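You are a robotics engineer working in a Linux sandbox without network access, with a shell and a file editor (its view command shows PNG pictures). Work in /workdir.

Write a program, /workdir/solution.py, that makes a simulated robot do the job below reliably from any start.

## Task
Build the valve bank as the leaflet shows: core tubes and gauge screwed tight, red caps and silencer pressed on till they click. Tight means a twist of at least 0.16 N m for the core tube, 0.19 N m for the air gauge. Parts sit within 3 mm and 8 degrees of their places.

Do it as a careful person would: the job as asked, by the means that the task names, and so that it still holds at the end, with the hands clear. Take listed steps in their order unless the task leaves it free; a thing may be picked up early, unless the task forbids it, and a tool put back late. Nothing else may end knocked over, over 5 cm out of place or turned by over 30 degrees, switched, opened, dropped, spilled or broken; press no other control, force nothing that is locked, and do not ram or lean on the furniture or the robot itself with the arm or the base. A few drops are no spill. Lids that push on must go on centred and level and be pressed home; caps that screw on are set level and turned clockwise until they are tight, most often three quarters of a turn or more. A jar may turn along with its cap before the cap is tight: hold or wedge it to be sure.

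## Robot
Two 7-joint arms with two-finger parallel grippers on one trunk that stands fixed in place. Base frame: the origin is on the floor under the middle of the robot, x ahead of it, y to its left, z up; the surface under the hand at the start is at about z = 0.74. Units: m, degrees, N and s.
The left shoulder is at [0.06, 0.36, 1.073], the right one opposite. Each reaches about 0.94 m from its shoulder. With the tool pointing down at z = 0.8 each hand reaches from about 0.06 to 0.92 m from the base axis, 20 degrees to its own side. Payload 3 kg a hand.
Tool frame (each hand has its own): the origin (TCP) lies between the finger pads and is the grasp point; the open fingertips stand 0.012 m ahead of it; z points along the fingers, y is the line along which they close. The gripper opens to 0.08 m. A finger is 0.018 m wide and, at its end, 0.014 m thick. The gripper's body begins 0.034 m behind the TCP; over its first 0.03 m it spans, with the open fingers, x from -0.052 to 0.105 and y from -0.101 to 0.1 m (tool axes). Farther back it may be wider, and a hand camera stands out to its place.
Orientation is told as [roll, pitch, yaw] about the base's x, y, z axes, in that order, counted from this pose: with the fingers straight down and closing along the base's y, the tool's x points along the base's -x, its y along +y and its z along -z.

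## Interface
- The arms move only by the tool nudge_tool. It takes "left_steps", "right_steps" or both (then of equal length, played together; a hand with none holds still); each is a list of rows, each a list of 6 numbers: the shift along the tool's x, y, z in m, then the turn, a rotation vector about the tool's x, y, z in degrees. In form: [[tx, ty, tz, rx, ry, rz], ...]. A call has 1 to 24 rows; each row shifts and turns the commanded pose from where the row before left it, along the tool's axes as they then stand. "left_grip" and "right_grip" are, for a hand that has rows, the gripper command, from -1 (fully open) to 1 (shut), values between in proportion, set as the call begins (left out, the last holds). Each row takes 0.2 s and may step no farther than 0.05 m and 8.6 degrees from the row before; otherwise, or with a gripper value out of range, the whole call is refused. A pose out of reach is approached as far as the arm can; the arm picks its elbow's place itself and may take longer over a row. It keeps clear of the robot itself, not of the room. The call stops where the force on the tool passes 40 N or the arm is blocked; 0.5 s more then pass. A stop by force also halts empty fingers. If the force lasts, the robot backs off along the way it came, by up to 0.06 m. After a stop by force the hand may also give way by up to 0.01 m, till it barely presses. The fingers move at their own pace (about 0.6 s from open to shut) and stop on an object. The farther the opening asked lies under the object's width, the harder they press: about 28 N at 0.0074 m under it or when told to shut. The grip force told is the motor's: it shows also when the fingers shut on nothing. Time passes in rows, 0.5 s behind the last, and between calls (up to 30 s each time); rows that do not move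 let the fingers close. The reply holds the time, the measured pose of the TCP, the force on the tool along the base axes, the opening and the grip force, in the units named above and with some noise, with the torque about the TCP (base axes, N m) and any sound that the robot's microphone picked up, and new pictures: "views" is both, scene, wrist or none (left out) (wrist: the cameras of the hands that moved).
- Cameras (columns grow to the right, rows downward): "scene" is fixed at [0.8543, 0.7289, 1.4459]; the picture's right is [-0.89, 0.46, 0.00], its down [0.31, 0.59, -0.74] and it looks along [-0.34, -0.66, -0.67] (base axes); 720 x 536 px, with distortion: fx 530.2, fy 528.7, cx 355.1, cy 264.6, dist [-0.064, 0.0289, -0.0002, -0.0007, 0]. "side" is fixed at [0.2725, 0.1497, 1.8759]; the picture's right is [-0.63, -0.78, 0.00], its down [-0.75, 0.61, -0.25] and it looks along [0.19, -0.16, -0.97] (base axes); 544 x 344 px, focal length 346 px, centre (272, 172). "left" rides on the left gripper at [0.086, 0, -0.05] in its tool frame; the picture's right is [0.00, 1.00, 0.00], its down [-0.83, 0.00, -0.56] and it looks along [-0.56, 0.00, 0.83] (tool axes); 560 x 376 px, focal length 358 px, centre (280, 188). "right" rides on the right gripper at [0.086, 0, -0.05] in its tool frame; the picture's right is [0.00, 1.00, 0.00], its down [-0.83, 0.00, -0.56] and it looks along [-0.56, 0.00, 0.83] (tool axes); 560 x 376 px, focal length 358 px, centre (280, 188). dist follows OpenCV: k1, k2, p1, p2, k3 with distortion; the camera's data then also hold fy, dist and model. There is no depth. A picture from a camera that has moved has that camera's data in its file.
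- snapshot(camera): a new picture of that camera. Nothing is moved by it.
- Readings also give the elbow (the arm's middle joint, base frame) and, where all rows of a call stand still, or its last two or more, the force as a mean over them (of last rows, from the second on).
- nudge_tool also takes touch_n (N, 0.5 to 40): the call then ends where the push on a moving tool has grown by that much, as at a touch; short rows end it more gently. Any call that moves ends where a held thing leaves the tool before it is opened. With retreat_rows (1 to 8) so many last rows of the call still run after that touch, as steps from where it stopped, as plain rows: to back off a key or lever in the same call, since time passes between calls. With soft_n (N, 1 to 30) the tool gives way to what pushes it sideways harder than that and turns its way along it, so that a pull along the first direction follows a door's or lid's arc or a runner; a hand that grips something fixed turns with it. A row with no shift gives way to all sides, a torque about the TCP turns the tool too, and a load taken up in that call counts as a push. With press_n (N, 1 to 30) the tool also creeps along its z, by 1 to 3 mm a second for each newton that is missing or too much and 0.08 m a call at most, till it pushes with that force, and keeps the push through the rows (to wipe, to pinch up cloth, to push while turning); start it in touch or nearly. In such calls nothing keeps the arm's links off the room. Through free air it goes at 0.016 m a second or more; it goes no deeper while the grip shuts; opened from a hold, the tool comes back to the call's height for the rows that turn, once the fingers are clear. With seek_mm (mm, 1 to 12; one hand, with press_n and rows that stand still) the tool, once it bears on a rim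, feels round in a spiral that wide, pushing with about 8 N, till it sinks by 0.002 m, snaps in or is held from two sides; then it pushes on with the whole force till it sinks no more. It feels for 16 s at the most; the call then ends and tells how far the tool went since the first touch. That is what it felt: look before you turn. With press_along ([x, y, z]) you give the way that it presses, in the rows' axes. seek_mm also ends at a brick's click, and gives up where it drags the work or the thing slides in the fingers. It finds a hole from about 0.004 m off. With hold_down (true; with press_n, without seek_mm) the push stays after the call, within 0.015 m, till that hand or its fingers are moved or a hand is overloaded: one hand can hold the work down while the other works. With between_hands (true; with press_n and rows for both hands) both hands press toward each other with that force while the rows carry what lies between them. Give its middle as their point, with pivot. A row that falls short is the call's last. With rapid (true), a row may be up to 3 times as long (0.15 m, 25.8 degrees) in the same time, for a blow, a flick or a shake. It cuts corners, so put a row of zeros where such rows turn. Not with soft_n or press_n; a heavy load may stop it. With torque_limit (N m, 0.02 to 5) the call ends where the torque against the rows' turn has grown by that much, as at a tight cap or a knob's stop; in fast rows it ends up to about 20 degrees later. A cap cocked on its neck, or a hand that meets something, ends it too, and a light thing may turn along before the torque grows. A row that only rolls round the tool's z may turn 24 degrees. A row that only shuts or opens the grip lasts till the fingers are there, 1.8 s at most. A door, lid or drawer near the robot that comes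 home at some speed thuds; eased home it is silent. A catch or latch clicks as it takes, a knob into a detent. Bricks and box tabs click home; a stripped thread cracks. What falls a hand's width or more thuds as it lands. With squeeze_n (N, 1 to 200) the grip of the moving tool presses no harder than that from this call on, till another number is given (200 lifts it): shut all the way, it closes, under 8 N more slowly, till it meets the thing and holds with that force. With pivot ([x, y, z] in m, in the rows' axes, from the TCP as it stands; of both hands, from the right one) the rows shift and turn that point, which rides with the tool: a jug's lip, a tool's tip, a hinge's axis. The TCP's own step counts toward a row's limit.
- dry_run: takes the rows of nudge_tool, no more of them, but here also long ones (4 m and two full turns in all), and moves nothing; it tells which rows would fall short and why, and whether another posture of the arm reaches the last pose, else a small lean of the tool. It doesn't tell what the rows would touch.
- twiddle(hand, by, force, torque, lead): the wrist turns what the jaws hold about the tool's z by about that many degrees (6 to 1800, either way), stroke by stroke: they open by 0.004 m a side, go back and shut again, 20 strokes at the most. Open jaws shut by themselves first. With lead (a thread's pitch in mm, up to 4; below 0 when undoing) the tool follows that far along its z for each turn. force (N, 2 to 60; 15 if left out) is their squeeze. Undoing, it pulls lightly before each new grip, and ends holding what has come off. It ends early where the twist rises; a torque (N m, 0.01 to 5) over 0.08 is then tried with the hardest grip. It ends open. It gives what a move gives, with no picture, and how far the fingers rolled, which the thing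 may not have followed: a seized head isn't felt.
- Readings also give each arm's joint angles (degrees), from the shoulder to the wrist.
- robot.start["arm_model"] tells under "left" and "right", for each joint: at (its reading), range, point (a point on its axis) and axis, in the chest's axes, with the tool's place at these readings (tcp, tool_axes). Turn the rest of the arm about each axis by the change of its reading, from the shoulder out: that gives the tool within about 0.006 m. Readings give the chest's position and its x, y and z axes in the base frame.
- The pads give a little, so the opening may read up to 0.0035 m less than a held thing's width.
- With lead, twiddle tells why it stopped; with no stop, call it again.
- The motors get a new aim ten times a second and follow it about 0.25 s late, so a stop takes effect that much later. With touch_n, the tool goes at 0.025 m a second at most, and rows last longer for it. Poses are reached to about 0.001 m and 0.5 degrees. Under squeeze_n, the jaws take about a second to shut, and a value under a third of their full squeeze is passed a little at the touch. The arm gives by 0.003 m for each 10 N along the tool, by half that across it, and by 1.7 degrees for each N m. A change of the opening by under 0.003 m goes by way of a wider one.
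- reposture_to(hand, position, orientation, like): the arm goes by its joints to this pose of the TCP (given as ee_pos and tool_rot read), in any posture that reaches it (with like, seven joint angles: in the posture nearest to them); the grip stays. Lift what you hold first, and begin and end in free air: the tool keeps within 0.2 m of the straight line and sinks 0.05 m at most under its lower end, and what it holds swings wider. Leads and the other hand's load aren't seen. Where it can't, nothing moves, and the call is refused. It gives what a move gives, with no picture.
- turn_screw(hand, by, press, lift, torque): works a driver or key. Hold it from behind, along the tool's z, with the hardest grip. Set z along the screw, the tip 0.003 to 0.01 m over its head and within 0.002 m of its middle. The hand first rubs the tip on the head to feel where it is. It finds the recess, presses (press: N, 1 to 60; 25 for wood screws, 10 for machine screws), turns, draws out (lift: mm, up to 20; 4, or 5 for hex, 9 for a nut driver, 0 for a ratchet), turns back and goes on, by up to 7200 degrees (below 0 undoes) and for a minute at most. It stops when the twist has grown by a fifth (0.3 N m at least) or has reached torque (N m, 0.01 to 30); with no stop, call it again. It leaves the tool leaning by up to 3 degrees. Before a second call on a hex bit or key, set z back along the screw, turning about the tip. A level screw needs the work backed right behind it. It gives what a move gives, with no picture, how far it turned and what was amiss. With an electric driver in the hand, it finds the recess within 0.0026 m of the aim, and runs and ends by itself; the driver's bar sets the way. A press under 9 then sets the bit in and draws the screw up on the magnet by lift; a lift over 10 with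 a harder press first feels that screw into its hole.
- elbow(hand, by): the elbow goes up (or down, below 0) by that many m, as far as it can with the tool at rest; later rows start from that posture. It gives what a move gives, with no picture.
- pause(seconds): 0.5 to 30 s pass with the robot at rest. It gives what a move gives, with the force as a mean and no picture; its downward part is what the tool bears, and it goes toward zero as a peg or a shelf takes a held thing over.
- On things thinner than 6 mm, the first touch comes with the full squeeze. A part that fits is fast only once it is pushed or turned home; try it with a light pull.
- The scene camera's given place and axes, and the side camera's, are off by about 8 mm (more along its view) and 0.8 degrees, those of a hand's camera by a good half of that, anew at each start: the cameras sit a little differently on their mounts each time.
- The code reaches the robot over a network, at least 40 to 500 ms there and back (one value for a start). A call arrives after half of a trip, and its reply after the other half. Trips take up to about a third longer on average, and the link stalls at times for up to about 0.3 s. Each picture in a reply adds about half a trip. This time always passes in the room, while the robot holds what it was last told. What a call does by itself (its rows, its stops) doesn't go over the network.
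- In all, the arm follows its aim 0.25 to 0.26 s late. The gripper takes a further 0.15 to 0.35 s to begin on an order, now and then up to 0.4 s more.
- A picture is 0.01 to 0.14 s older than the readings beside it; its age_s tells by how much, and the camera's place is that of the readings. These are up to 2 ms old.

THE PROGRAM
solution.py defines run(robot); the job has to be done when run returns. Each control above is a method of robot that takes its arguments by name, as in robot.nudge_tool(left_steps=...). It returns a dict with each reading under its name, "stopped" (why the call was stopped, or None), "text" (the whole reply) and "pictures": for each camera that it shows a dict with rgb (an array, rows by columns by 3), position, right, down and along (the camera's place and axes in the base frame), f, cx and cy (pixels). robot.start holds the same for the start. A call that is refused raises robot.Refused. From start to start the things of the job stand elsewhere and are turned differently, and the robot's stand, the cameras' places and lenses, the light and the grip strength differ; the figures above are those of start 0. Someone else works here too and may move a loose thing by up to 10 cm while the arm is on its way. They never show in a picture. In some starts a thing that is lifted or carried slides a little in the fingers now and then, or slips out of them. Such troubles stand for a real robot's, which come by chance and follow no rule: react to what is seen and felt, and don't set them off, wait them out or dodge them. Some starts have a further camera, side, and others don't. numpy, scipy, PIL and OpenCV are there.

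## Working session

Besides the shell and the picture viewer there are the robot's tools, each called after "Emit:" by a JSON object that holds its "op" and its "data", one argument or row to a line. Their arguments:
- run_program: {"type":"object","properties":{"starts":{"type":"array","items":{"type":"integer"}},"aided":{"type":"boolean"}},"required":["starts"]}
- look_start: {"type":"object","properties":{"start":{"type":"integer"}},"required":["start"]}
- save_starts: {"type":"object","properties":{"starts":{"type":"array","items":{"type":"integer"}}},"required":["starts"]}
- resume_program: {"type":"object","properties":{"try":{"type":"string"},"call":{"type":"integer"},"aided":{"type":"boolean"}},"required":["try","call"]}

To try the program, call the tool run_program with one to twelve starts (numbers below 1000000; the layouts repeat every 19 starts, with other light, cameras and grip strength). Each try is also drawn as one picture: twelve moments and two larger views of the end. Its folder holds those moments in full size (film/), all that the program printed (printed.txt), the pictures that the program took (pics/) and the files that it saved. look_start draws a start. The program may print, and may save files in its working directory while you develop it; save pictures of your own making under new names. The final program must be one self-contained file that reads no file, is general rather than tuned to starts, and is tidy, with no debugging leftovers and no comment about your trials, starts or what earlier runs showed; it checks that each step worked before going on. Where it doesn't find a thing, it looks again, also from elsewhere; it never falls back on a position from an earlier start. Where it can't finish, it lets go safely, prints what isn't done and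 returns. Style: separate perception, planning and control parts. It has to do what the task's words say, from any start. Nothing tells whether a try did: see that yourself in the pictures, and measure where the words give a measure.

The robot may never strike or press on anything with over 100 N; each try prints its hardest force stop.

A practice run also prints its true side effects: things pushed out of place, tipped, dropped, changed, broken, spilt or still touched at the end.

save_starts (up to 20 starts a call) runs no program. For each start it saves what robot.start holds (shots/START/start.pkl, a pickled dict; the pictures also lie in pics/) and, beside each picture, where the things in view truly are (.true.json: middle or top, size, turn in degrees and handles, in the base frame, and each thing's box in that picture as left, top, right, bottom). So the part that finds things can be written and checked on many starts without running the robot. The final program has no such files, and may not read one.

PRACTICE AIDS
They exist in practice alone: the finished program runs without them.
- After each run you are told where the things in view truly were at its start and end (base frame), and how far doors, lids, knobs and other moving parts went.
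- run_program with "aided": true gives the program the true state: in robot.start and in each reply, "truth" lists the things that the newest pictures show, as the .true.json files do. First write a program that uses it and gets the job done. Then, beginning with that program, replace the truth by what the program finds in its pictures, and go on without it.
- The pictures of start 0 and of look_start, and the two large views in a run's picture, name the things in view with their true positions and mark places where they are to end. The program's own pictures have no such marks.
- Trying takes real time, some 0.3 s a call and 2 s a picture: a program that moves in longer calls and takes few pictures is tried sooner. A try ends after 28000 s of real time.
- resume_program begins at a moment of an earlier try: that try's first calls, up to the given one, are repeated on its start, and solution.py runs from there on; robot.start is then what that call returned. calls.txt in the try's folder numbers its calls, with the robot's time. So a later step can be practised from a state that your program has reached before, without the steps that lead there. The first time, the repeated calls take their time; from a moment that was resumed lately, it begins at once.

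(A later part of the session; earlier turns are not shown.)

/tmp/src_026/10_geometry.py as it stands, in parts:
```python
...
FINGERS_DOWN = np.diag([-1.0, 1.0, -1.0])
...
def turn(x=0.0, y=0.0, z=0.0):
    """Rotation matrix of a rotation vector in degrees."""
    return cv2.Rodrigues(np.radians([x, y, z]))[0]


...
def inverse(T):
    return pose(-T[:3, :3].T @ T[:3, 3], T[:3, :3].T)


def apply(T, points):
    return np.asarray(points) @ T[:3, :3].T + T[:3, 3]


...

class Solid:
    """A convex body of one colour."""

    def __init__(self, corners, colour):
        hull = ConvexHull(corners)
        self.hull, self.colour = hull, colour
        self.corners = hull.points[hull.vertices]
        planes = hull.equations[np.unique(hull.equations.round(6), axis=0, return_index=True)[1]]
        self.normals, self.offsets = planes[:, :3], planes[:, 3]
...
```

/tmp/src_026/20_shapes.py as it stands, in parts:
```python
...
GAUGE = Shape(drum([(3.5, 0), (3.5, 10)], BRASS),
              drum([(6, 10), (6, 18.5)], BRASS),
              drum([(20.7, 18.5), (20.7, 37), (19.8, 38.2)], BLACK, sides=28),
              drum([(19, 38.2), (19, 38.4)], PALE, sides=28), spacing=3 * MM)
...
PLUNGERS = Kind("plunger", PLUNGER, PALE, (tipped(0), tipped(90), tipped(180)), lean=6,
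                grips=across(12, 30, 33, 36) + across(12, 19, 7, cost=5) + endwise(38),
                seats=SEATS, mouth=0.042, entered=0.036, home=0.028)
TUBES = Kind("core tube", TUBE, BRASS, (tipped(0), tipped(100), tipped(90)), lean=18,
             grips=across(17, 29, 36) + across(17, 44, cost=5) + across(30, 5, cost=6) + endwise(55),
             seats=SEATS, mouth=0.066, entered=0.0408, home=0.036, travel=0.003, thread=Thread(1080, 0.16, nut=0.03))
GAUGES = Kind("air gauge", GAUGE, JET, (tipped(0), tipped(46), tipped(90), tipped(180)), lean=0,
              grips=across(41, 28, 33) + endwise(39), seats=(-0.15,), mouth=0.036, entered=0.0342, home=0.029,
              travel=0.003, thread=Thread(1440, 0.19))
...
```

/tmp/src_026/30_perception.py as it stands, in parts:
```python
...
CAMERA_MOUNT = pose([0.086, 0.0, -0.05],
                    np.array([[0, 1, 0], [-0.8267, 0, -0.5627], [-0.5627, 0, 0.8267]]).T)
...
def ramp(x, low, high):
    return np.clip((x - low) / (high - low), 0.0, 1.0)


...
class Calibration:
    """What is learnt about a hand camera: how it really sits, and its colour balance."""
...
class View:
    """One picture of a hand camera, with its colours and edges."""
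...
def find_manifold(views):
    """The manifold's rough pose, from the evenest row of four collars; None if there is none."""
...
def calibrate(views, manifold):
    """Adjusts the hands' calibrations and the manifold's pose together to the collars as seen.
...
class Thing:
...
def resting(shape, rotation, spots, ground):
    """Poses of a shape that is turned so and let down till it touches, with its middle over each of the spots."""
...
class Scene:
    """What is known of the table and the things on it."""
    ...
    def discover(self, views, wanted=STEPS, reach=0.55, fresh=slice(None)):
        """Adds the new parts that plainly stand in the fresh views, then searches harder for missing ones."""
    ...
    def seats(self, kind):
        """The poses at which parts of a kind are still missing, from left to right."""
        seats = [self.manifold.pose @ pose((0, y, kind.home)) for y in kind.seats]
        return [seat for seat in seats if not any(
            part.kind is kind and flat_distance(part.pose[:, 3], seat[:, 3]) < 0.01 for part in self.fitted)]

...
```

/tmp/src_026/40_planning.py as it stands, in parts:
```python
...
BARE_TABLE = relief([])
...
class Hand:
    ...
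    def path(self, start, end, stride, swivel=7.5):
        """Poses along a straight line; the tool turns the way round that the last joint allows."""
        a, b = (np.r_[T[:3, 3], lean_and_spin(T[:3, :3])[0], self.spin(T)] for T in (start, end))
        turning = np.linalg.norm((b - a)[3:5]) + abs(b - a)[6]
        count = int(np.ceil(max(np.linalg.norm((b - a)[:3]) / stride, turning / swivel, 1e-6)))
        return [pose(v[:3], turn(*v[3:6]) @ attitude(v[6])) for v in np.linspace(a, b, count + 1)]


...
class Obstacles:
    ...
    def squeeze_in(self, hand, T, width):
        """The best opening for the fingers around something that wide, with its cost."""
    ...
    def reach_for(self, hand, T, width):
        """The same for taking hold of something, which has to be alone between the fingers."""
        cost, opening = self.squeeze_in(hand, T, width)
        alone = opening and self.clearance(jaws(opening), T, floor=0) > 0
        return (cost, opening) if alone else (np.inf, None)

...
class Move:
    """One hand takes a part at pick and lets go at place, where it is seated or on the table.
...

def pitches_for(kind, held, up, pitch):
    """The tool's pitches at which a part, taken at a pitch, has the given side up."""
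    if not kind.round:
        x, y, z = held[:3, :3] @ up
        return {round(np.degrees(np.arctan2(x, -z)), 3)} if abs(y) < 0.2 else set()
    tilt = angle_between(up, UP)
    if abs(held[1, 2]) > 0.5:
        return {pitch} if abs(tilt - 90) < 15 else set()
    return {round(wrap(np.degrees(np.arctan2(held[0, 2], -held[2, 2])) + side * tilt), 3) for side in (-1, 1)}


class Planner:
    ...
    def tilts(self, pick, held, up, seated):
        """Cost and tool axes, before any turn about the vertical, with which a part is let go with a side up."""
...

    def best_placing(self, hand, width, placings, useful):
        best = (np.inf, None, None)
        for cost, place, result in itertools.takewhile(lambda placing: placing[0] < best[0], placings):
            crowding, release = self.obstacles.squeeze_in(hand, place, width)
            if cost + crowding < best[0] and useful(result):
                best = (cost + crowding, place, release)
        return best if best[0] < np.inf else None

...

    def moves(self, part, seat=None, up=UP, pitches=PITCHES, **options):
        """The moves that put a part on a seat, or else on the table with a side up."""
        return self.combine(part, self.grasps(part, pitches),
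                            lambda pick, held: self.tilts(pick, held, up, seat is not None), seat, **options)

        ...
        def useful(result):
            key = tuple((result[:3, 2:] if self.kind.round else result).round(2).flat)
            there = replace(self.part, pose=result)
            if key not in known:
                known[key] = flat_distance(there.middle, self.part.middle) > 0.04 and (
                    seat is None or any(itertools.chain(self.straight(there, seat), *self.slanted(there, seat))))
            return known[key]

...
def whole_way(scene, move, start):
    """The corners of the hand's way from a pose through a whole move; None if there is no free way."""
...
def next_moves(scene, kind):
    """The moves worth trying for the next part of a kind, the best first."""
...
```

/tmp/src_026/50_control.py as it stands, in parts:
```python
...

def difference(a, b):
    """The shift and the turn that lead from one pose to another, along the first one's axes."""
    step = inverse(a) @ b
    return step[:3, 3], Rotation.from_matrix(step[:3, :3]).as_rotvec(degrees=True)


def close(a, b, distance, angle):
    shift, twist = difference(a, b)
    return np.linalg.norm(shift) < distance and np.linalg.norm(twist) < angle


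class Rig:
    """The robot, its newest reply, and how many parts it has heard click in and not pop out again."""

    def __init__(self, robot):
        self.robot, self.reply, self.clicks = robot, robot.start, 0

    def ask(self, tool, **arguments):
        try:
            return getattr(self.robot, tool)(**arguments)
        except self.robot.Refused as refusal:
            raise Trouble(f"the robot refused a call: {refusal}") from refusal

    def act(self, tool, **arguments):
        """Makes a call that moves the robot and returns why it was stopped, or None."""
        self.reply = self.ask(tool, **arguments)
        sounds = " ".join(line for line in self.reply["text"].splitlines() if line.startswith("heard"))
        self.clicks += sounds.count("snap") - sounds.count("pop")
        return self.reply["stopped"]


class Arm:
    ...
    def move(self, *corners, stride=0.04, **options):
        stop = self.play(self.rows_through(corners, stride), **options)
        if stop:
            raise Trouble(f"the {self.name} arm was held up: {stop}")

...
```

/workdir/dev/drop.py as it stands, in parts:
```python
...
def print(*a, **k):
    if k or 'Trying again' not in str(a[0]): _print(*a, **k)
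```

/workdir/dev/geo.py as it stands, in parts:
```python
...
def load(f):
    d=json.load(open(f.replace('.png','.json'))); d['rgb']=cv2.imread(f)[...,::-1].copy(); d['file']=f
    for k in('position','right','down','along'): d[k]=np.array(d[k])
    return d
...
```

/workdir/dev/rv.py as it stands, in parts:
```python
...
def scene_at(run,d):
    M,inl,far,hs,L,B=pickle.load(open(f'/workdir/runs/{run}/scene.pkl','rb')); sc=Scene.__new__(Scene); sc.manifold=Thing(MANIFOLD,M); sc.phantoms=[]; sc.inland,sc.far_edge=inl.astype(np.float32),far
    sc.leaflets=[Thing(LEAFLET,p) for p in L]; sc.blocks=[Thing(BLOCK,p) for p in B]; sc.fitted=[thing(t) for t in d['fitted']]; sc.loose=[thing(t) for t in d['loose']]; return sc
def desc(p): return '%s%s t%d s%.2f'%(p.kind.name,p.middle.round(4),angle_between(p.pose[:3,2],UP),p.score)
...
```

View /workdir/view/a.png

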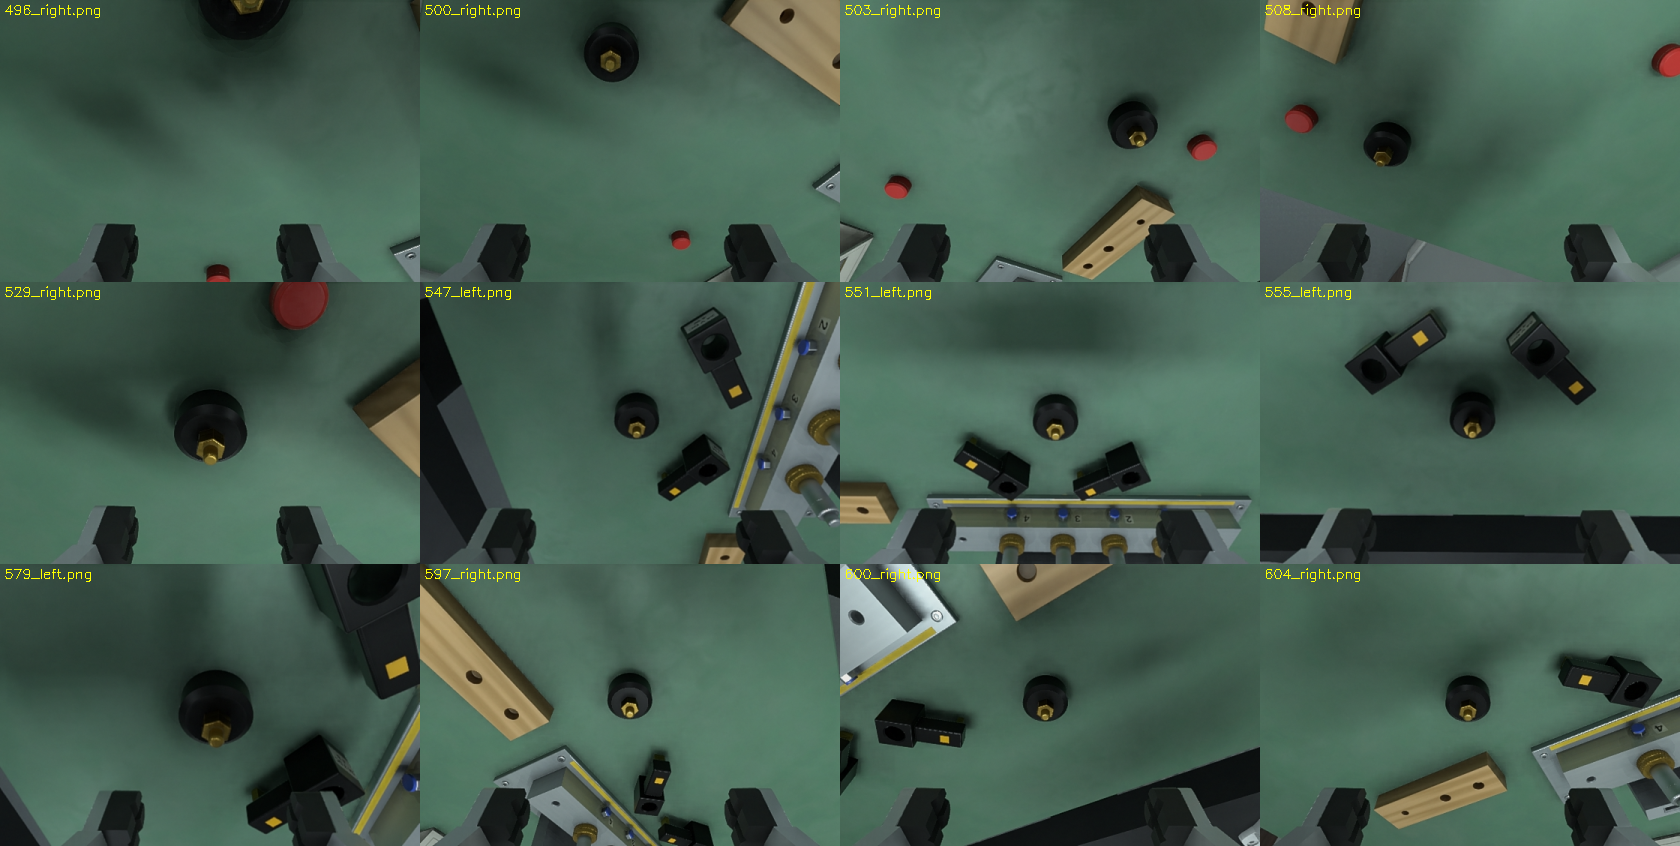

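```bash
cd /workdir && cat dev/rv.py; cat dev/drop.py; ls /tmp/*.py 2>/dev/null; sed -n 455,462p runs/027_start232/calls.txt;  sed -n 484,510p runs/027_start232/calls.txt | tr '\n' ';'; python - <<'E'
import pickle,glob
f=sorted(glob.glob('/workdir/shots/*/start.pkl'))[0]
d=pickle.load(open(f,'rb')); import pprint; pprint.pprint(d['arm_model'],width=200,compact=True)
print([k for k in d])
E
```

```text
exec(open('/workdir/dev/lib.py').read())
KN={k.name:k for k in STEPS}
def records(run):
    f=open(f'/workdir/runs/{run}/views.pkl','rb'); L=[]
    while True:
        try: L.append(pickle.load(f))
        except EOFError: return L
def view_of(d):
    p=dict(d['pic']); p['rgb']=cv2.imdecode(np.frombuffer(p.pop('png'),np.uint8),1)[...,::-1].copy()
    v=View(p,d['tcp'],d['gap'],Calibration(d['mount'],d['gain'])); v.truth=d['truth']; return v
def thing(t): return Thing(KN[t[0]].shape,t[1],KN[t[0]],t[2])
def scene_at(run,d):
    M,inl,far,hs,L,B=pickle.load(open(f'/workdir/runs/{run}/scene.pkl','rb')); sc=Scene.__new__(Scene); sc.manifold=Thing(MANIFOLD,M); sc.phantoms=[]; sc.inland,sc.far_edge=inl.astype(np.float32),far
    sc.leaflets=[Thing(LEAFLET,p) for p in L]; sc.blocks=[Thing(BLOCK,p) for p in B]; sc.fitted=[thing(t) for t in d['fitted']]; sc.loose=[thing(t) for t in d['loose']]; return sc
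def desc(p): return '%s%s t%d s%.2f'%(p.kind.name,p.middle.round(4),angle_between(p.pose[:3,2],UP),p.score)
def sheet(ims,cols,f='/workdir/view/a.png'):
    h=max(i.shape[0] for i in ims); w=max(i.shape[1] for i in ims); S=np.zeros((h*-(-len(ims)//cols),w*cols,3),np.uint8)
    for k,i in enumerate(ims): S[k//cols*h:k//cols*h+i.shape[0],k%cols*w:k%cols*w+i.shape[1]]=i
    cv2.imwrite(f,S)
if __name__=='__main__':
    R=records(sys.argv[1]); ims=[bgr(view_of(R[int(n)])) for n in sys.argv[2:]]; sheet(ims,min(2,len(ims)))


# ---------------- development: drop every part once ----------------
import random
DROPPED, RNG, LOST = set(), random.Random(), []
def truths(kind):
    robot, found = JOB[0].rig.robot, []
    for cam in ('scene', 'side'):
        try: found += [t for t in robot.snapshot(camera=cam).get('truth') or [] if t['name'] == TN[kind.name]]
        except Exception as e: pass
    sc = JOB[0].scene; out = {}
    for t in found:
        if all(np.linalg.norm(p.middle - t['centre']) > 0.008 for p in sc.loose + sc.fitted if p.kind is kind): out[tuple(t['centre'])] = t
    return ['m%s tilt %s yaw %s' % (f3(apply(inverse(sc.manifold.pose), t['centre']) * 1000, 0), t['tilt'], t['yaw']) for t in out.values()]
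_carry = Errand.carry
def carry(s, result):
    key = (s.kind, len(s.scene.seats(s.kind)))
    if key not in DROPPED and s.kind is CURRENT[0] and RNG.random() < 0.9:
        DROPPED.add(key); arm = s.arm
        corners = s.cell.route(arm, shifted(result, 0.02 * UP) @ inverse(arm.load.pose), SHUT)
        if corners:
            arm.raise_elbow(); rows = arm.rows_through(corners, 0.025); k = min(RNG.randint(3, 11), max(len(rows) - 4, 1))
            arm.play(rows[:k]); arm.load = None; arm.play(rows[k:k + 4], opening=arm.gap + 0.005); arm.grip(SHUT); s.cell.rig.act('pause', seconds=2)
            log('DROP', s.kind.name, 'row', k, 'of', len(rows), 'hand m' + f3(apply(inverse(s.scene.manifold.pose), arm.pose[:3, 3]) * 1000, 0), truths(s.kind))
            raise Trouble('dop')
    return _carry(s, result)
Errand.carry = carry
CURRENT = [None]; _fit_all = fit_all; _scout = scouting; _recon = Cell.reconsider; TRIES = [0]
def scouting(scene, spot): return itertools.islice(_scout(scene, spot), 10)
def recon(s, kind):
    TRIES[0] += 1
    if TRIES[0] > 1: raise Defeat('harness')
    _recon(s, kind)
Cell.reconsider = recon
def fit_all(cell, kind):
    sc = cell.scene; CURRENT[0] = kind
    def pretend(seat):
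        sc.fitted.append(Thing(kind.shape, seat, kind))
    for k, seat in LOST:
        for own in sc.seats(kind):
            if (k, kind) in ((TUBES, COILS), (TUBES, CAPS), (COILS, CAPS)) and flat_distance(own[:, 3], seat[:, 3]) < 0.01: pretend(own)
    for _ in range(3):
        TRIES[0] = 0; n = len(sc.seats(kind))
        try: return _fit_all(cell, kind)
        except Defeat as e:
            log('LOST', kind.name, e, [desc(p) for p in sc.parts(kind)], truths(kind))
            if 'harness' in str(e): break
    for seat in sc.seats(kind): LOST.append((kind, seat)); pretend(seat)
_print = print
def print(*a, **k):
    if k or 'Trying again' not in str(a[0]): _print(*a, **k)
455 701.0 s nudge_tool
456 701.3 s dry_run
457 706.7 s nudge_tool
458 707.5 s nudge_tool
459 708.4 s nudge_tool
460 721.2 s dry_run
461 724.3 s dry_run
462 727.2 s dry_run
484 794.9 s nudge_tool;485 796.6 s nudge_tool;486 802.2 s nudge_tool;487 803.6 s nudge_tool;488 806.6 s nudge_tool;489 807.8 s nudge_tool;490 809.2 s nudge_tool;491 810.7 s dry_run;492 817.2 s nudge_tool;493 818.0 s nudge_tool;494 818.4 s dry_run;495 823.6 s nudge_tool;496 824.4 s nudge_tool;497 824.6 s dry_run;498 828.0 s nudge_tool;499 828.8 s nudge_tool;500 829.0 s dry_run;501 834.5 s nudge_tool;502 835.3 s nudge_tool;503 836.1 s nudge_tool;504 853.4 s dry_run;505 859.3 s nudge_tool;506 860.9 s nudge_tool;507 864.8 s dry_run;508 868.6 s dry_run;509 872.4 s dry_run;510 875.9 s dry_run;{'left': {'at': [20.81, -1.52, 6.36, 129.39, 0.21, 52.12, 27.06],
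          'axis': [[0.0, 0.0, -1.0], [0.3552, 0.9348, 0.0], [0.0248, -0.0094, -0.9996], [0.4565, 0.8897, 0.0029], [-0.703, 0.3587, 0.6141], [0.4545, 0.8908, 0.0], [0.0, 0.0, 1.0]],
          'point': [[0.06, 0.36, 0.0], [0.06, 0.36, 0.0], [0.0522, 0.363, 0.3159], [0.1255, 0.3253, 0.3181], [0.4405, 0.1643, 0.1474], [0.4405, 0.1643, 0.1474], [0.5189, 0.1243, 0.0404]],
          'range': [[-164.0, 164.0], [-99.0, 99.0], [-164.0, 164.0], [6.0, 174.0], [-164.0, 164.0], [-33.0, 179.0], [-209.0, 119.0]],
          'slides': [False, False, False, False, False, False, False],
          'tcp': [0.5189, 0.1243, -0.0596],
          'tool_axes': [[-1.0, -0.0004, 0.0], [-0.0004, 1.0, 0.0], [0.0, 0.0, -1.0]]},
 'right': {'at': [1.64, -22.87, 4.56, 151.27, 2.26, 51.55, 4.41],
           'axis': [[0.0, 0.0, 1.0], [-0.0285, 0.9996, 0.0], [-0.3884, -0.0111, 0.9214], [-0.1016, 0.9943, -0.0309], [0.7809, 0.0605, -0.6217], [-0.0773, 0.997, 0.0], [0.0001, 0.0, -1.0]],
           'point': [[0.06, -0.36, 0.0], [0.06, -0.36, 0.0], [-0.0627, -0.3635, 0.2912], [0.0128, -0.3548, 0.3231], [0.3635, -0.3243, 0.149], [0.3635, -0.3243, 0.149], [0.4513, -0.3175, 0.042]],
           'range': [[-164.0, 164.0], [-99.0, 99.0], [-164.0, 164.0], [6.0, 174.0], [-164.0, 164.0], [-33.0, 179.0], [-209.0, 119.0]],
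           'slides': [False, False, False, False, False, False, False],
           'tcp': [0.4513, -0.3175, -0.058],
           'tool_axes': [[-1.0, -0.0004, -0.0001], [-0.0004, 1.0, 0.0], [0.0001, 0.0, -1.0]]}}
['stopped', 'text', 'time_s', 'left_ee_pos', 'left_tool_rot', 'left_ft_force', 'left_ft_torque', 'left_finger_gap', 'left_grip_force', 'left_joint angles', 'left_elbow', 'right_ee_pos', 'right_tool_rot', 'right_ft_force', 'right_ft_torque', 'right_finger_gap', 'right_grip_force', 'right_joint angles', 'right_elbow', 'chest position', 'chest axes', 'pictures', 'arm_model']
```

```bash
cd /workdir && cat runs/027_start232/pics/529_right.json; echo; ls runs | sed 's/_start.*//' | uniq -c | tr '\n' ' '; ls runs/*/log.txt | wc -l; grep -h "MOVE air gauge" runs/*/log.txt | awk '{print $8, $NF ~ /^c/ ? $(NF-1) : ""}' | sort | uniq -c | sort -rn | head -20; grep -h veto runs/*/log.txt | cut -c1-220 | sed 's/^ *[0-9]* #[0-9]* *//' | sed 's/[0-9.]\+/N/g' | sort | uniq -c | sort -rn | head -20
```

```text
{"position": [0.5524, -0.438, 0.8753], "right": [-0.6411, 0.7675, -0.0053], "down": [0.6332, 0.5328, 0.5613], "along": [0.4337, 0.3565, -0.8275], "f": 358.1, "cx": 280.0, "cy": 188.0, "age_s": 0.109}
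      1 002       1 003       1 004       1 005       1 006       1 007       3 008       9 009       2 010       3 011       6 012       2 013       7 014       7 015       6 016       4 017       5 018      10 019       2 020       1 021       6 022      12 023       3 024      12 025      12 026       7 027 77
     81 t0 seat
      9 t90 seat
      2 t90 TABLE
      2 t180 
      1 t89 seat
      1 t89 TABLE
      1 t50 seat
     61 veto left hand would fall short: row N, N, N, N (row N: the arm would meet the other arm; short by N m and N degrees; another posture of the arm reaches the last pose)
     11 veto right hand would fall short: row N, N, N (row N: joint N, N at its end (N is at the shoulder); short by N m and N degrees; another posture of the arm reaches the last pose)
      7 veto right hand would fall short: row N (row N: joint N at its end (N is at the shoulder); short by N m and N degrees; another posture of the arm reaches the last pose)
      4 veto left hand would fall short: row N, N (row N: the arm is stretched; short by N m and N degrees; another posture of the arm reaches the last pose)
      3 veto left hand would fall short: row N (row N: the arm would meet the other arm; short by N m and N degrees; another posture of the arm reaches the last pose)
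      2 veto left hand would fall short: row N (row N: the arm is stretched; short by N m and N degrees; another posture of the arm reaches the last pose)
      1 veto right hand would fall short: row N, N (row N: joint N, N at its end (N is at the shoulder); short by N m and N degrees; another posture of the arm reaches the last pose)
      1 veto right hand would fall short: row N (row N: joint N, N at its end (N is at the shoulder); short by N m and N degrees; another posture of the arm reaches the last pose)
      1 veto left hand would fall short: row N, N, N (row N: the arm would meet the other arm; short by N m and N degrees; another posture of the arm reaches the last pose)
      1 veto left hand would fall short: row N, N (row N: the arm would meet the other arm; short by N m and N degrees; another posture of the arm reaches the last pose)
      1 veto left hand would fall short: row N (row N: the arm would meet the robot's body; short by N m and N degrees; another posture of the arm reaches the last pose)
      1 veto left hand would fall short: row N (row N: joint N, N at its end (N is at the shoulder); short by N m and N degrees; another posture of the arm reaches the last pose)
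```

```bash
cd /workdir && grep -h "MOVE" runs/01[4-9]*/log.txt runs/02*/log.txt | grep -v "NO MOVE" | sed -E 's/^ *[0-9]+ #[0-9]+ MOVE //; s/\([^)]*\)//; s/ s[0-9.]+ (left|right) \[[^p]*(p-?[0-9]+)\] o[0-9.]+ -> \[[^p]*(p-?[0-9]+)\]/ \2 \3/; s/ c-?[0-9.]+.*//' | grep -v " t0 " | sort | uniq -c; grep -B3 -A12 "MOVE air gauge.* t180" runs/*/log.txt | cut -c1-200 | head -60
```

```text
      1 air gauge t180 p-22 p59 TABLE
      1 air gauge t180 p-25 p56 TABLE
      1 air gauge t50 p0 p51 seat
      1 air gauge t90 p-22 p68 seat
      6 air gauge t90 p-25 p65 seat
      1 air gauge t90 p0 p0 TABLE
      2 cap t180 p-22 p50 TABLE
      1 cap t90 p-15 p-15 TABLE
      5 cap t90 p-22 p50 TABLE
      2 cap t90 p0 p0 TABLE
      1 cap t90 p25 p25 TABLE
      1 coil t108 p-25 p46 TABLE
      1 coil t13 p35 p22 TABLE
      2 coil t180 p-15 p57 TABLE
      1 coil t180 p-22 p50 TABLE
      1 coil t180 p0 p0 TABLE
      1 coil t24 p-25 p-1 TABLE
      1 coil t76 p-25 p51 TABLE
      1 coil t89 p-15 p12 TABLE
      1 coil t89 p-25 p53 TABLE
      2 coil t89 p-25 p59 TABLE
      1 coil t90 p-15 p57 TABLE
      3 coil t90 p-15 p63 TABLE
      1 coil t90 p-22 p50 TABLE
      3 coil t90 p-22 p56 TABLE
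      5 coil t90 p-22 p62 TABLE
      1 coil t90 p-25 p47 TABLE
      4 coil t90 p-25 p59 TABLE
      2 coil t90 p0 p0 ROUGH
      1 coil t90 p0 p0 TABLE
      1 coil t91 p0 p-2 TABLE
      6 core tube t100 p-15 p-15 TABLE
      7 core tube t100 p-15 p67 TABLE
      1 core tube t100 p-22 p-22 TABLE
      7 core tube t100 p-22 p60 TABLE
     14 core tube t100 p-25 p66 TABLE
     14 core tube t100 p0 p0 TABLE
      3 core tube t100 p15 p15 TABLE
      1 core tube t100 p25 p25 TABLE
      1 core tube t140 p0 p41 TABLE
      1 core tube t72 p-15 p58 TABLE
      3 core tube t99 p-15 p67 TABLE
      1 core tube t99 p-22 p60 TABLE
      6 core tube t99 p-25 p66 TABLE
      1 core tube t99 p0 p0 TABLE
      1 plunger t101 p15 p27 TABLE
      1 plunger t102 p15 p27 TABLE
      1 plunger t32 p0 p32 TABLE
      7 plunger t89 p-22 p65 TABLE
      5 plunger t89 p-22 p68 TABLE
      2 plunger t89 p-25 p59 TABLE
      3 plunger t89 p0 p0 TABLE
      2 plunger t90 p-15 p-15 TABLE
      1 plunger t90 p-20 p-20 ROUGH
      3 plunger t90 p-22 p-22 TABLE
      3 plunger t90 p-22 p62 TABLE
     37 plunger t90 p-22 p65 TABLE
      7 plunger t90 p-22 p68 TABLE
      1 plunger t90 p-25 p-25 TABLE
      2 plunger t90 p-25 p59 TABLE
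      2 plunger t90 p-25 p65 TABLE
      2 plunger t90 p0 p0 ROUGH
     57 plunger t90 p0 p0 TABLE
      3 plunger t90 p15 p15 TABLE
      2 plunger t90 p20 p20 ROUGH
      1 plunger t90 p25 p25 TABLE
      2 plunger t90 p35 p35 TABLE
      8 silencer t92 p-25 p68 seat
      1 silencer t93 p-15 p-15 TABLE
      2 silencer t93 p-22 p-22 TABLE
      5 silencer t93 p-25 p68 seat
      6 silencer t93 p0 p0 TABLE
      1 silencer t93 p15 p15 TABLE
      1 silencer t93 p25 p25 TABLE
      2 silencer t93 p35 p35 TABLE
runs/016_start134/log.txt-2042 #1076   NEW air gauge(0.6632 -0.2442 0.7592) t180 s0.62 TRUE d=(0.8 1.2 -0.2) tilt 180 yaw -39.0
runs/016_start134/log.txt-2042 #1076   inspect (0.567 -0.269) v[148, 149, 150] lacks []: air gauge(0.6632 -0.2442 0.7592) t180 s0.62 cpu 12
runs/016_start134/log.txt-2072 #1087   inspect (0.663 -0.244) v[151, 152, 153] lacks []: air gauge(0.6647 -0.2446 0.7592) t180 s0.63 cpu 7
runs/016_start134/log.txt:2072 #1088 MOVE air gauge(0.6647 -0.2446 0.7592) t180 s0.63 right [0.667 -0.246 0.765 y150 p-25] o0.057 -> [0.370 0.005 0.766 y90 p56] TABLE c1.8 cpu 11
runs/016_start134/log.txt-2094 #1091   aim v154 corr (0.9 0.8) s0.67 TRUE d=(-1.6 0.8 -0.2) tilt 180 yaw -39.0
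runs/016_start134/log.txt-2110 #1098   hand v155  s0.71 gap 0.0404 TRUE d=(-0.4 0.6 -1.6) tilt 99 yaw -134.0
runs/016_start134/log.txt-2114 #1101   set air gauge(0.3694 0.0000 0.7594) t90 s0.67 TRUE d=(-1.4 4.0 1.6) tilt 90 yaw 180.0 
runs/016_start134/log.txt-2116 #1103 MOVE air gauge(0.3694 0.0000 0.7594) t90 s0.67 right [0.369 -0.011 0.765 y90 p-22] o0.057 -> [0.572 -0.274 0.799 y-45 p68] seat c5.1 
runs/016_start134/log.txt-2125 #1106   aim v156 corr (-1.1 5.6) s0.98 TRUE d=(-0.3 -1.6 1.6) tilt 90 yaw 180.0
runs/016_start134/log.txt-2142 #1113   hand v157  s-1.00 gap 0.041 TRUE d=(0.5 -0.6 1.6) tilt 0 yaw -33.0
runs/016_start134/log.txt-2147 #1116   in foot 31.5 TRUE d=(0.0 -0.1 3.8) tilt 0 yaw -33.0 
runs/016_start134/log.txt-2235 #1163   run_down 1424 
runs/016_start134/log.txt-2245 #1170   tighten True z 0.8028  
runs/016_start134/log.txt-2247 #1172 MOVE coil(0.4207 -0.5497 0.7562) t0 s0.87 right [0.433 -0.568 0.765 y125 p0] o0.046 -> [0.568 -0.210 0.813 y0 p0] seat c1.1 
runs/016_start134/log.txt-2253 #1174   aim v158 corr (-0.4 0.2) s1.02 TRUE d=(-0.3 0.5 0.8) tilt 0 yaw 35.0
runs/016_start134/log.txt-2269 #1183 DROP coil row 4 of 22 hand m(-102 -363 107) ['m(-143 -417 17) tilt 0 yaw 31.0']
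--
runs/017_start143/log.txt-1807 #957   ABORTED gap 0.0080 
runs/017_start143/log.txt-1826 #968   NEW air gauge(0.5499 -0.0332 0.7592) t180 s0.75 TRUE d=(1.1 0.2 -0.2) tilt 180 yaw -102.0
runs/017_start143/log.txt-1826 #968   inspect (0.537 -0.143) v[125, 126, 127] lacks []: air gauge(0.5499 -0.0332 0.7592) t180 s0.75 cpu 10
runs/017_start143/log.txt:1854 #972 MOVE air gauge(0.5499 -0.0332 0.7592) t180 s0.75 left [0.550 -0.031 0.765 y-80 p-22] o0.057 -> [0.435 0.140 0.766 y0 p59] TABLE c3.7 cpu 15
runs/017_start143/log.txt-1860 #974   aim v128 corr (0.6 0.9) s0.62 TRUE d=(0.5 -0.7 -0.2) tilt 180 yaw -102.0
runs/017_start143/log.txt-1880 #983   set air gauge(0.4325 0.1397 0.7606) t90 s0.62 TRUE d=(3.5 -1.7 0.4) tilt 90 yaw -90.0 
runs/017_start143/log.txt-1899 #994   inspect (0.433 0.140) v[129, 130, 131] lacks []: air gauge(0.4351 0.1376 0.7606) t90 s0.72 
runs/017_start143/log.txt-1899 #995 MOVE air gauge(0.4351 0.1376 0.7606) t90 s0.72 left [0.419 0.138 0.766 y-1 p-25] o0.057 -> [0.663 -0.121 0.805 y-165 p65] seat c7.8 
runs/017_start143/log.txt-1912 #998   aim v132 corr (0.4 0.3) s0.88 TRUE d=(0.5 -0.0 0.4) tilt 90 yaw -90.0
runs/017_start143/log.txt-1938 #1010   hand v133  s0.29 gap 0.0407 TRUE d=(0.3 -0.5 -0.1) tilt 0 yaw 32.0
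runs/017_start143/log.txt-1942 #1013   in foot 32.7 TRUE d=(0.2 0.1 3.8) tilt 0 yaw 32.0 
runs/017_start143/log.txt-1945 #1016   check v134 air gauge  share 1.00 broad 0.84 col 0.60 edge 0.54 TRUE d=(0.2 0.1 3.8) tilt 0 yaw 32.0
runs/017_start143/log.txt-2041 #1070   run_down 1424 
runs/017_start143/log.txt-2050 #1077   tighten True z 0.8027  
runs/017_start143/log.txt-2059 #1083 MOVE coil(0.7760 0.4405 0.7562) t0 s0.82 left [0.783 0.462 0.765 y-107 p0] o0.046 -> [0.668 0.120 0.813 y0 p0] seat c-3.3 
runs/017_start143/log.txt-2067 #1088   aim v135 corr (0.4 -0.1) s0.91 TRUE d=(0.4 -0.3 0.8) tilt 0 yaw 163.0
```

Emit:
{"op": "save_starts", "data": {
  "starts": [232]
}}

```text
shots/232: start.pkl, pics/000_scene.true.json, pics/000_right.true.json, pics/000_left.true.json, pics/000_side.true.json
```

```bash
cd /workdir && cat > dev/replay.py <<'E'
# replay.py RUN START: calibration and scene of a plain run, rebuilt from its pictures -> /tmp/cal_START.pkl
exec(open('/workdir/dev/rv.py').read().split("if __name__")[0])
import json
def pics_of(run,start):
    S=pickle.load(open(f'/workdir/shots/{start}/start.pkl','rb')); off={}; cal={h:Calibration() for h in ('left','right')}; V={}
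    def tool_of(p):
        axes=np.column_stack([p['right'],p['down'],p['along']]); u,_,vt=np.linalg.svd(axes@CAMERA_MOUNT[:3,:3].T); R=u@vt
        return np.array(p['position'])-R@CAMERA_MOUNT[:3,3]
    for h in cal: off[h]=np.array(S[h+'_ee_pos'])-tool_of(S['pictures'][h])
    for f in sorted(glob.glob(f'/workdir/runs/{run}/pics/*.png'),key=lambda f:int(os.path.basename(f).split('_')[0])):
        n,h=os.path.basename(f)[:-4].split('_'); n=int(n)
        if n==0: continue
        p=json.load(open(f[:-4]+'.json')); p['rgb']=cv2.imread(f)[...,::-1].copy()
        V[n]=View(p,tool_of(p)+off[h],0.08,cal[h]); V[n].hand=h
    return V,cal
if __name__=='__main__':
    V,cal=pics_of(sys.argv[1],sys.argv[2]); L=list(V.values())
    M=find_manifold(L[:14]); M,err=calibrate(L[:28],M); print(M.round(4),err)
    sc=Scene(M,L[:14]); sc.discover(L[:28]); print([desc(p) for p in sc.loose])
    dump=lambda L:[(t.kind.name,t.pose,t.score) for t in L]
    pickle.dump((M,sc.inland.astype(np.float16),sc.far_edge,None,[t.pose for t in sc.leaflets],[t.pose for t in sc.blocks]),open(f'/workdir/runs/{sys.argv[1]}/scene.pkl','wb'))
    pickle.dump(dict(M=M,mount={h:cal[h].mount for h in cal},loose=dump(sc.loose)),open(f'/tmp/cal_{sys.argv[2]}.pkl','wb'))
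E
python dev/replay.py 027_start232 232
```

```text
[[ 1.000e+00 -7.000e-04  0.000e+00  5.684e-01]
 [ 7.000e-04  1.000e+00  0.000e+00  8.050e-02]
 [ 0.000e+00  0.000e+00  1.000e+00  7.400e-01]
 [ 0.000e+00  0.000e+00  0.000e+00  1.000e+00]] 0.15702399942335887
['coil[0.4777 0.0961 0.7562] t0 s0.74', 'coil[ 0.4657 -0.0239  0.7562] t0 s0.90', 'coil[0.7107 0.1583 0.7562] t0 s0.87', 'coil[0.7475 0.3116 0.7562] t0 s0.81', 'air gauge[ 0.6839 -0.3315  0.7592] t0 s1.04', 'cap[ 0.5413 -0.3947  0.747 ] t0 s1.02', 'cap[ 0.7887 -0.1873  0.747 ] t0 s1.00', 'cap[0.6857 0.4536 0.747 ] t0 s0.86', 'cap[0.7917 0.438  0.747 ] t0 s0.96', 'silencer[0.6626 0.2712 0.7615] t0 s0.78', 'core tube[0.7283 0.02   0.7668] t0 s0.81', 'core tube[0.3958 0.3748 0.7668] t0 s0.79', 'core tube[0.7585 0.0791 0.7668] t0 s0.77', 'core tube[0.5811 0.5843 0.7668] t0 s0.69', 'plunger[0.6097 0.3081 0.7588] t0 s0.73', 'plunger[ 0.4414 -0.1149  0.7588] t0 s0.73', 'plunger[0.6752 0.4116 0.7588] t0 s0.72', 'plunger[ 0.4369 -0.2488  0.7588] t0 s0.70']
```

```bash
cd /workdir && cat > dev/g1.py <<'E'
exec(open('/workdir/dev/rv.py').read().split("if __name__")[0])
import time
C=pickle.load(open('/tmp/cal_232.pkl','rb'))
def ypr(T):
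    y, p, r = Rotation.from_matrix(T[:3, :3] @ FINGERS_DOWN).as_euler('ZYX', degrees=True)
    return '%.3f %.3f %.3f y%d p%d' % (*T[:3, 3], round(y), round(p))
sc=scene_at('027_start232',dict(fitted=[],loose=[t for t in C['loose'] if t[0] in('coil','cap','silencer')]))
for k in (PLUNGERS,TUBES):
    for seat in sc.seats(k): sc.fitted.append(Thing(k.shape,seat,k))
for xy in ((0.411,0.039),(0.60,-0.40)):
  for tilt in (180,):
    g=Thing(GAUGE,resting(GAUGE,turn(x=tilt),np.array([[*xy,0]]),BARE_TABLE)[0],GAUGES,0.7); sc.loose=[p for p in sc.loose if p.kind is not GAUGES]+[g]
    t=time.time()
    for m in itertools.islice(next_moves(sc,GAUGES),20):
        w=whole_way(sc,m,m.hand.parked)
        print(m.hand.name,ypr(m.pick),'->',ypr(m.place),'c%.1f'%m.cost,m.seated,bool(w),'%.0f'%(time.time()-t))
E
python dev/g1.py
```

```text
right 0.411 0.037 0.765 y80 p-25 -> 0.426 -0.142 0.767 y-150 p56 c8.1 False True 19
right 0.410 0.037 0.765 y70 p-25 -> 0.426 -0.142 0.767 y-150 p56 c8.1 False True 23
right 0.410 0.037 0.765 y60 p-25 -> 0.426 -0.142 0.767 y-150 p56 c8.2 False True 26
right 0.409 0.037 0.765 y50 p-25 -> 0.426 -0.142 0.767 y-150 p56 c8.3 False True 30
right 0.409 0.037 0.765 y40 p-25 -> 0.426 -0.142 0.767 y-150 p56 c8.4 False True 34
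right 0.409 0.038 0.765 y30 p-25 -> 0.426 -0.142 0.767 y-150 p56 c8.9 False True 37
right 0.411 0.037 0.765 y80 p-25 -> 0.426 -0.142 0.767 y-150 p56 c9.1 False True 41
right 0.410 0.037 0.765 y70 p-25 -> 0.426 -0.142 0.767 y-150 p56 c9.1 False True 45
right 0.410 0.037 0.765 y60 p-25 -> 0.426 -0.142 0.767 y-150 p56 c9.2 False True 49
right 0.409 0.037 0.765 y50 p-25 -> 0.426 -0.142 0.767 y-150 p56 c9.3 False True 52
right 0.409 0.037 0.765 y40 p-25 -> 0.426 -0.142 0.767 y-150 p56 c9.4 False True 55
right 0.409 0.038 0.765 y20 p-25 -> 0.426 -0.142 0.767 y-150 p56 c9.5 False True 59
left 0.411 0.041 0.765 y-80 p-25 -> 0.426 0.222 0.767 y150 p56 c9.6 False True 62
left 0.410 0.041 0.765 y-70 p-25 -> 0.426 0.222 0.767 y150 p56 c9.6 False True 66
left 0.410 0.041 0.765 y-60 p-25 -> 0.426 0.222 0.767 y150 p56 c9.6 False True 69
left 0.409 0.041 0.765 y-50 p-25 -> 0.426 0.222 0.767 y150 p56 c9.7 False True 73
left 0.411 0.039 0.765 y-90 p0 -> 0.430 -0.140 0.765 y-90 p0 c-0.7 False True 86
left 0.411 0.039 0.765 y-80 p0 -> 0.430 -0.140 0.765 y-90 p0 c-0.7 False True 86
right 0.411 0.039 0.765 y90 p0 -> 0.430 -0.140 0.765 y90 p0 c-0.7 False True 87
left 0.411 0.039 0.765 y-100 p0 -> 0.430 -0.140 0.765 y-90 p0 c-0.7 False True 87
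right 0.598 -0.402 0.765 y40 p-25 -> 0.426 -0.142 0.767 y-150 p56 c3.2 False True 9
right 0.598 -0.402 0.765 y50 p-25 -> 0.426 -0.142 0.767 y-150 p56 c3.2 False True 12
right 0.598 -0.401 0.765 y30 p-25 -> 0.426 -0.142 0.767 y-150 p56 c3.2 False True 15
right 0.599 -0.402 0.765 y60 p-25 -> 0.426 -0.142 0.767 y-150 p56 c3.2 False True 18
right 0.598 -0.401 0.765 y20 p-25 -> 0.426 -0.142 0.767 y-150 p56 c3.2 False True 21
right 0.598 -0.400 0.765 y10 p-25 -> 0.426 -0.142 0.767 y-150 p56 c3.2 False True 24
right 0.597 -0.400 0.765 y0 p-25 -> 0.426 -0.142 0.767 y-150 p56 c3.3 False True 27
right 0.598 -0.400 0.765 y-10 p-25 -> 0.426 -0.142 0.767 y-150 p56 c3.4 False True 30
right 0.598 -0.399 0.765 y-20 p-25 -> 0.426 -0.142 0.767 y-150 p56 c3.5 False True 33
right 0.601 -0.402 0.765 y110 p-25 -> 0.426 -0.142 0.767 y-150 p56 c3.6 False True 37
right 0.601 -0.402 0.765 y120 p-25 -> 0.426 -0.142 0.767 y-150 p56 c3.8 False True 40
right 0.602 -0.402 0.765 y130 p-25 -> 0.426 -0.142 0.767 y-150 p56 c4.0 False True 44
right 0.600 -0.402 0.765 y80 p-25 -> 0.426 -0.142 0.767 y-150 p56 c4.0 False True 47
right 0.600 -0.403 0.765 y90 p-25 -> 0.426 -0.142 0.767 y-150 p56 c4.1 False True 50
right 0.602 -0.402 0.765 y140 p-25 -> 0.426 -0.142 0.767 y-150 p56 c4.1 False True 53
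right 0.598 -0.402 0.765 y40 p-25 -> 0.426 -0.142 0.767 y-150 p56 c4.2 False True 56
right 0.600 -0.400 0.765 y40 p0 -> 0.410 0.040 0.765 y90 p0 c-6.0 False True 71
right 0.600 -0.400 0.765 y50 p0 -> 0.410 0.040 0.765 y90 p0 c-6.0 False True 71
right 0.600 -0.400 0.765 y30 p0 -> 0.410 0.040 0.765 y90 p0 c-6.0 False True 71
right 0.600 -0.400 0.765 y60 p0 -> 0.410 0.040 0.765 y90 p0 c-6.0 False True 72
```

```bash
cd /workdir && python - <<'E'
import re
p='src/40_planning.py'; s=open(p).read()
old=s[s.index("    def best_placing("):s.index("    def moves(self, part")]
new='''    def best_placing(self, hand, width, placings, useful, passed):
        best = (np.inf, None, None)
        for cost, place, result in itertools.takewhile(lambda placing: placing[0] < best[0], placings):
            crowding, release = self.obstacles.squeeze_in(hand, place, width)
            cost += crowding + staleness(hand, place, passed)
            if cost < best[0] and useful(result):
                best = (cost, place, release)
        return best if best[0] < np.inf else None

    def combine(self, part, grasps, tilts, seat=None, useful=lambda result: True):
        """Gives each grasp that has room its best placing, and yields these moves, the cheapest first.

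        Poses like those of the moves that were passed over get dearer, so that the next moves differ."""
        placed, passed = {}, []
        urgency = 6 * ramp(abs(apply(inverse(self.scene.manifold.pose), part.middle)[0]), 0.17, 0.1)
        queue = [(grasp[0] - urgency, rank, grasp) for rank, grasp in enumerate(grasps)]
        heapq.heapify(queue)
        while queue:
            least, rank, grasp = heapq.heappop(queue)
            cost, hand, width, pick = grasp
            held = inverse(pick) @ part.pose
            key = (hand, *pick[2, :3].round(3), *(held[:3, 2:] if self.kind.round else held).round(4).flat)
            crowding, opening = self.obstacles.reach_for(hand, pick, width) if placed.get(key, True) else (0, None)
            if opening and key not in placed:
                placings = self.placings(hand, held, tilts(pick, held), seat)
                placed[key] = self.best_placing(hand, width, placings, useful, passed)
            if not opening or not placed[key]:
                continue
            price, place, release = placed[key]
            cost += crowding + price + staleness(hand, pick, passed) - urgency
            if cost > least:
                heapq.heappush(queue, (cost, rank, grasp))
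            else:
                passed.append(Move(hand, part, width, pick, opening, place, release, cost, seat is not None))
                yield passed[-1]
                placed = {key: None for key, best in placed.items() if best is None}

'''
s=s.replace(old,new)
s=s.replace('''def pitches_for(kind, held, up, pitch):''','''def staleness(hand, T, moves):
    """The extra cost of a tool pose for being like those of some moves."""
    return 3 * sum(close(T, other, 0.02, 35) for move in moves if move.hand is hand for other in (move.pick, move.place))


def pitches_for(kind, held, up, pitch):''')
open(p,'w').write(s)
c=open('src/50_control.py').read(); blk=c[c.index("def difference(a, b):"):c.index("class Rig:")]
open('src/50_control.py','w').write(c.replace(blk,''))
g=open('src/10_geometry.py').read(); open('src/10_geometry.py','w').write(g.replace("class Solid:",blk+"class Solid:"))
E
awk 'length>120{print FILENAME": "FNR}' src/*.py; python dev/g1.py
```

```text
src/40_planning.py: 200
right 0.411 0.037 0.765 y80 p-25 -> 0.426 -0.142 0.767 y-150 p56 c8.1 False True 19
right 0.409 0.037 0.765 y40 p-25 -> 0.368 -0.024 0.766 y-120 p56 c9.5 False True 24
left 0.411 0.041 0.765 y-80 p-25 -> 0.426 0.222 0.767 y150 p56 c9.6 False True 28
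left 0.409 0.041 0.765 y-40 p-25 -> 0.368 -0.016 0.766 y120 p56 c9.8 False True 31
right 0.409 0.040 0.765 y-20 p-22 -> 0.407 -0.216 0.766 y120 p59 c11.0 False True 33
left 0.409 0.037 0.765 y40 p-25 -> 0.370 -0.025 0.767 y-90 p56 c11.3 False True 36
left 0.409 0.039 0.765 y0 p-22 -> 0.373 -0.104 0.766 y-60 p59 c12.0 False True 39
right 0.413 0.039 0.765 y180 p-15 -> 0.415 -0.220 0.768 y0 p57 c12.4 False True 44
right 0.411 0.037 0.765 y80 p-22 -> 0.373 -0.104 0.766 y-60 p59 c12.8 False True 48
left 0.407 0.042 0.763 y140 p50 -> 0.429 -0.138 0.771 y-60 p-22 c12.9 False True 54
right 0.409 0.038 0.765 y40 p-22 -> 0.367 -0.016 0.766 y120 p59 c13.3 False True 60
right 0.407 0.042 0.763 y140 p50 -> 0.430 -0.142 0.771 y90 p-22 c13.5 False True 65
right 0.412 0.038 0.765 y120 p-15 -> 0.406 -0.223 0.768 y-150 p57 c13.7 False True 75
left 0.412 0.040 0.765 y-160 p-15 -> 0.426 -0.143 0.768 y-150 p57 c13.9 False True 81
left 0.407 0.036 0.763 y-140 p50 -> 0.370 -0.018 0.771 y-90 p-22 c13.9 False True 83
left 0.411 0.041 0.765 y-80 p-22 -> 0.373 0.184 0.766 y60 p59 c14.1 False True 89
left 0.411 0.039 0.765 y-90 p0 -> 0.430 -0.140 0.765 y-90 p0 c-0.7 False True 100
right 0.411 0.039 0.765 y90 p0 -> 0.430 -0.140 0.765 y90 p0 c-0.7 False True 101
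right 0.411 0.039 0.765 y130 p0 -> 0.430 -0.140 0.765 y30 p0 c-0.3 False True 101
left 0.411 0.039 0.765 y-50 p0 -> 0.430 -0.140 0.765 y-150 p0 c-0.3 False True 102
right 0.598 -0.402 0.765 y40 p-25 -> 0.426 -0.142 0.767 y-150 p56 c3.2 False True 9
right 0.597 -0.400 0.765 y0 p-25 -> 0.368 -0.024 0.767 y-120 p56 c4.5 False True 13
right 0.604 -0.397 0.763 y40 p50 -> 0.409 0.038 0.771 y60 p-22 c5.0 False True 14
right 0.601 -0.402 0.765 y110 p-25 -> 0.408 -0.216 0.767 y120 p56 c5.2 False True 15
right 0.602 -0.401 0.765 y150 p-25 -> 0.415 -0.220 0.767 y0 p56 c5.9 False True 16
right 0.603 -0.404 0.763 y-50 p50 -> 0.430 -0.142 0.771 y90 p-22 c6.1 False True 17
right 0.605 -0.400 0.763 y0 p50 -> 0.428 -0.141 0.771 y30 p-22 c7.0 False True 19
right 0.600 -0.398 0.765 y-90 p-22 -> 0.373 -0.104 0.766 y-60 p59 c7.3 False True 21
right 0.598 -0.396 0.763 y120 p50 -> 0.370 -0.022 0.771 y90 p-22 c7.8 False True 23
right 0.599 -0.399 0.765 y-40 p-15 -> 0.367 -0.016 0.768 y120 p57 c8.0 False True 26
right 0.598 -0.402 0.765 y50 p-25 -> 0.406 -0.222 0.766 y-150 p56 c8.4 False False 34
right 0.600 -0.405 0.763 y-90 p50 -> 0.408 0.040 0.771 y0 p-22 c8.7 False True 38
right 0.598 -0.400 0.765 y0 p-22 -> 0.367 -0.096 0.766 y120 p59 c8.7 False True 42
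right 0.601 -0.402 0.765 y110 p-22 -> 0.406 0.043 0.766 y150 p59 c9.3 False True 47
right 0.602 -0.401 0.765 y160 p-25 -> 0.434 -0.140 0.769 y0 p47 c10.2 False True 53
right 0.604 -0.397 0.763 y40 p50 -> 0.428 -0.139 0.771 y-30 p-22 c10.4 False True 59
right 0.600 -0.400 0.765 y40 p0 -> 0.410 0.040 0.765 y90 p0 c-6.0 False True 72
right 0.600 -0.400 0.765 y0 p0 -> 0.410 0.040 0.765 y150 p0 c-5.5 False True 73
right 0.600 -0.400 0.765 y110 p0 -> 0.410 0.040 0.765 y30 p0 c-5.1 False True 73
right 0.600 -0.400 0.765 y-40 p0 -> 0.430 -0.140 0.765 y90 p0 c-4.9 False True 84
```

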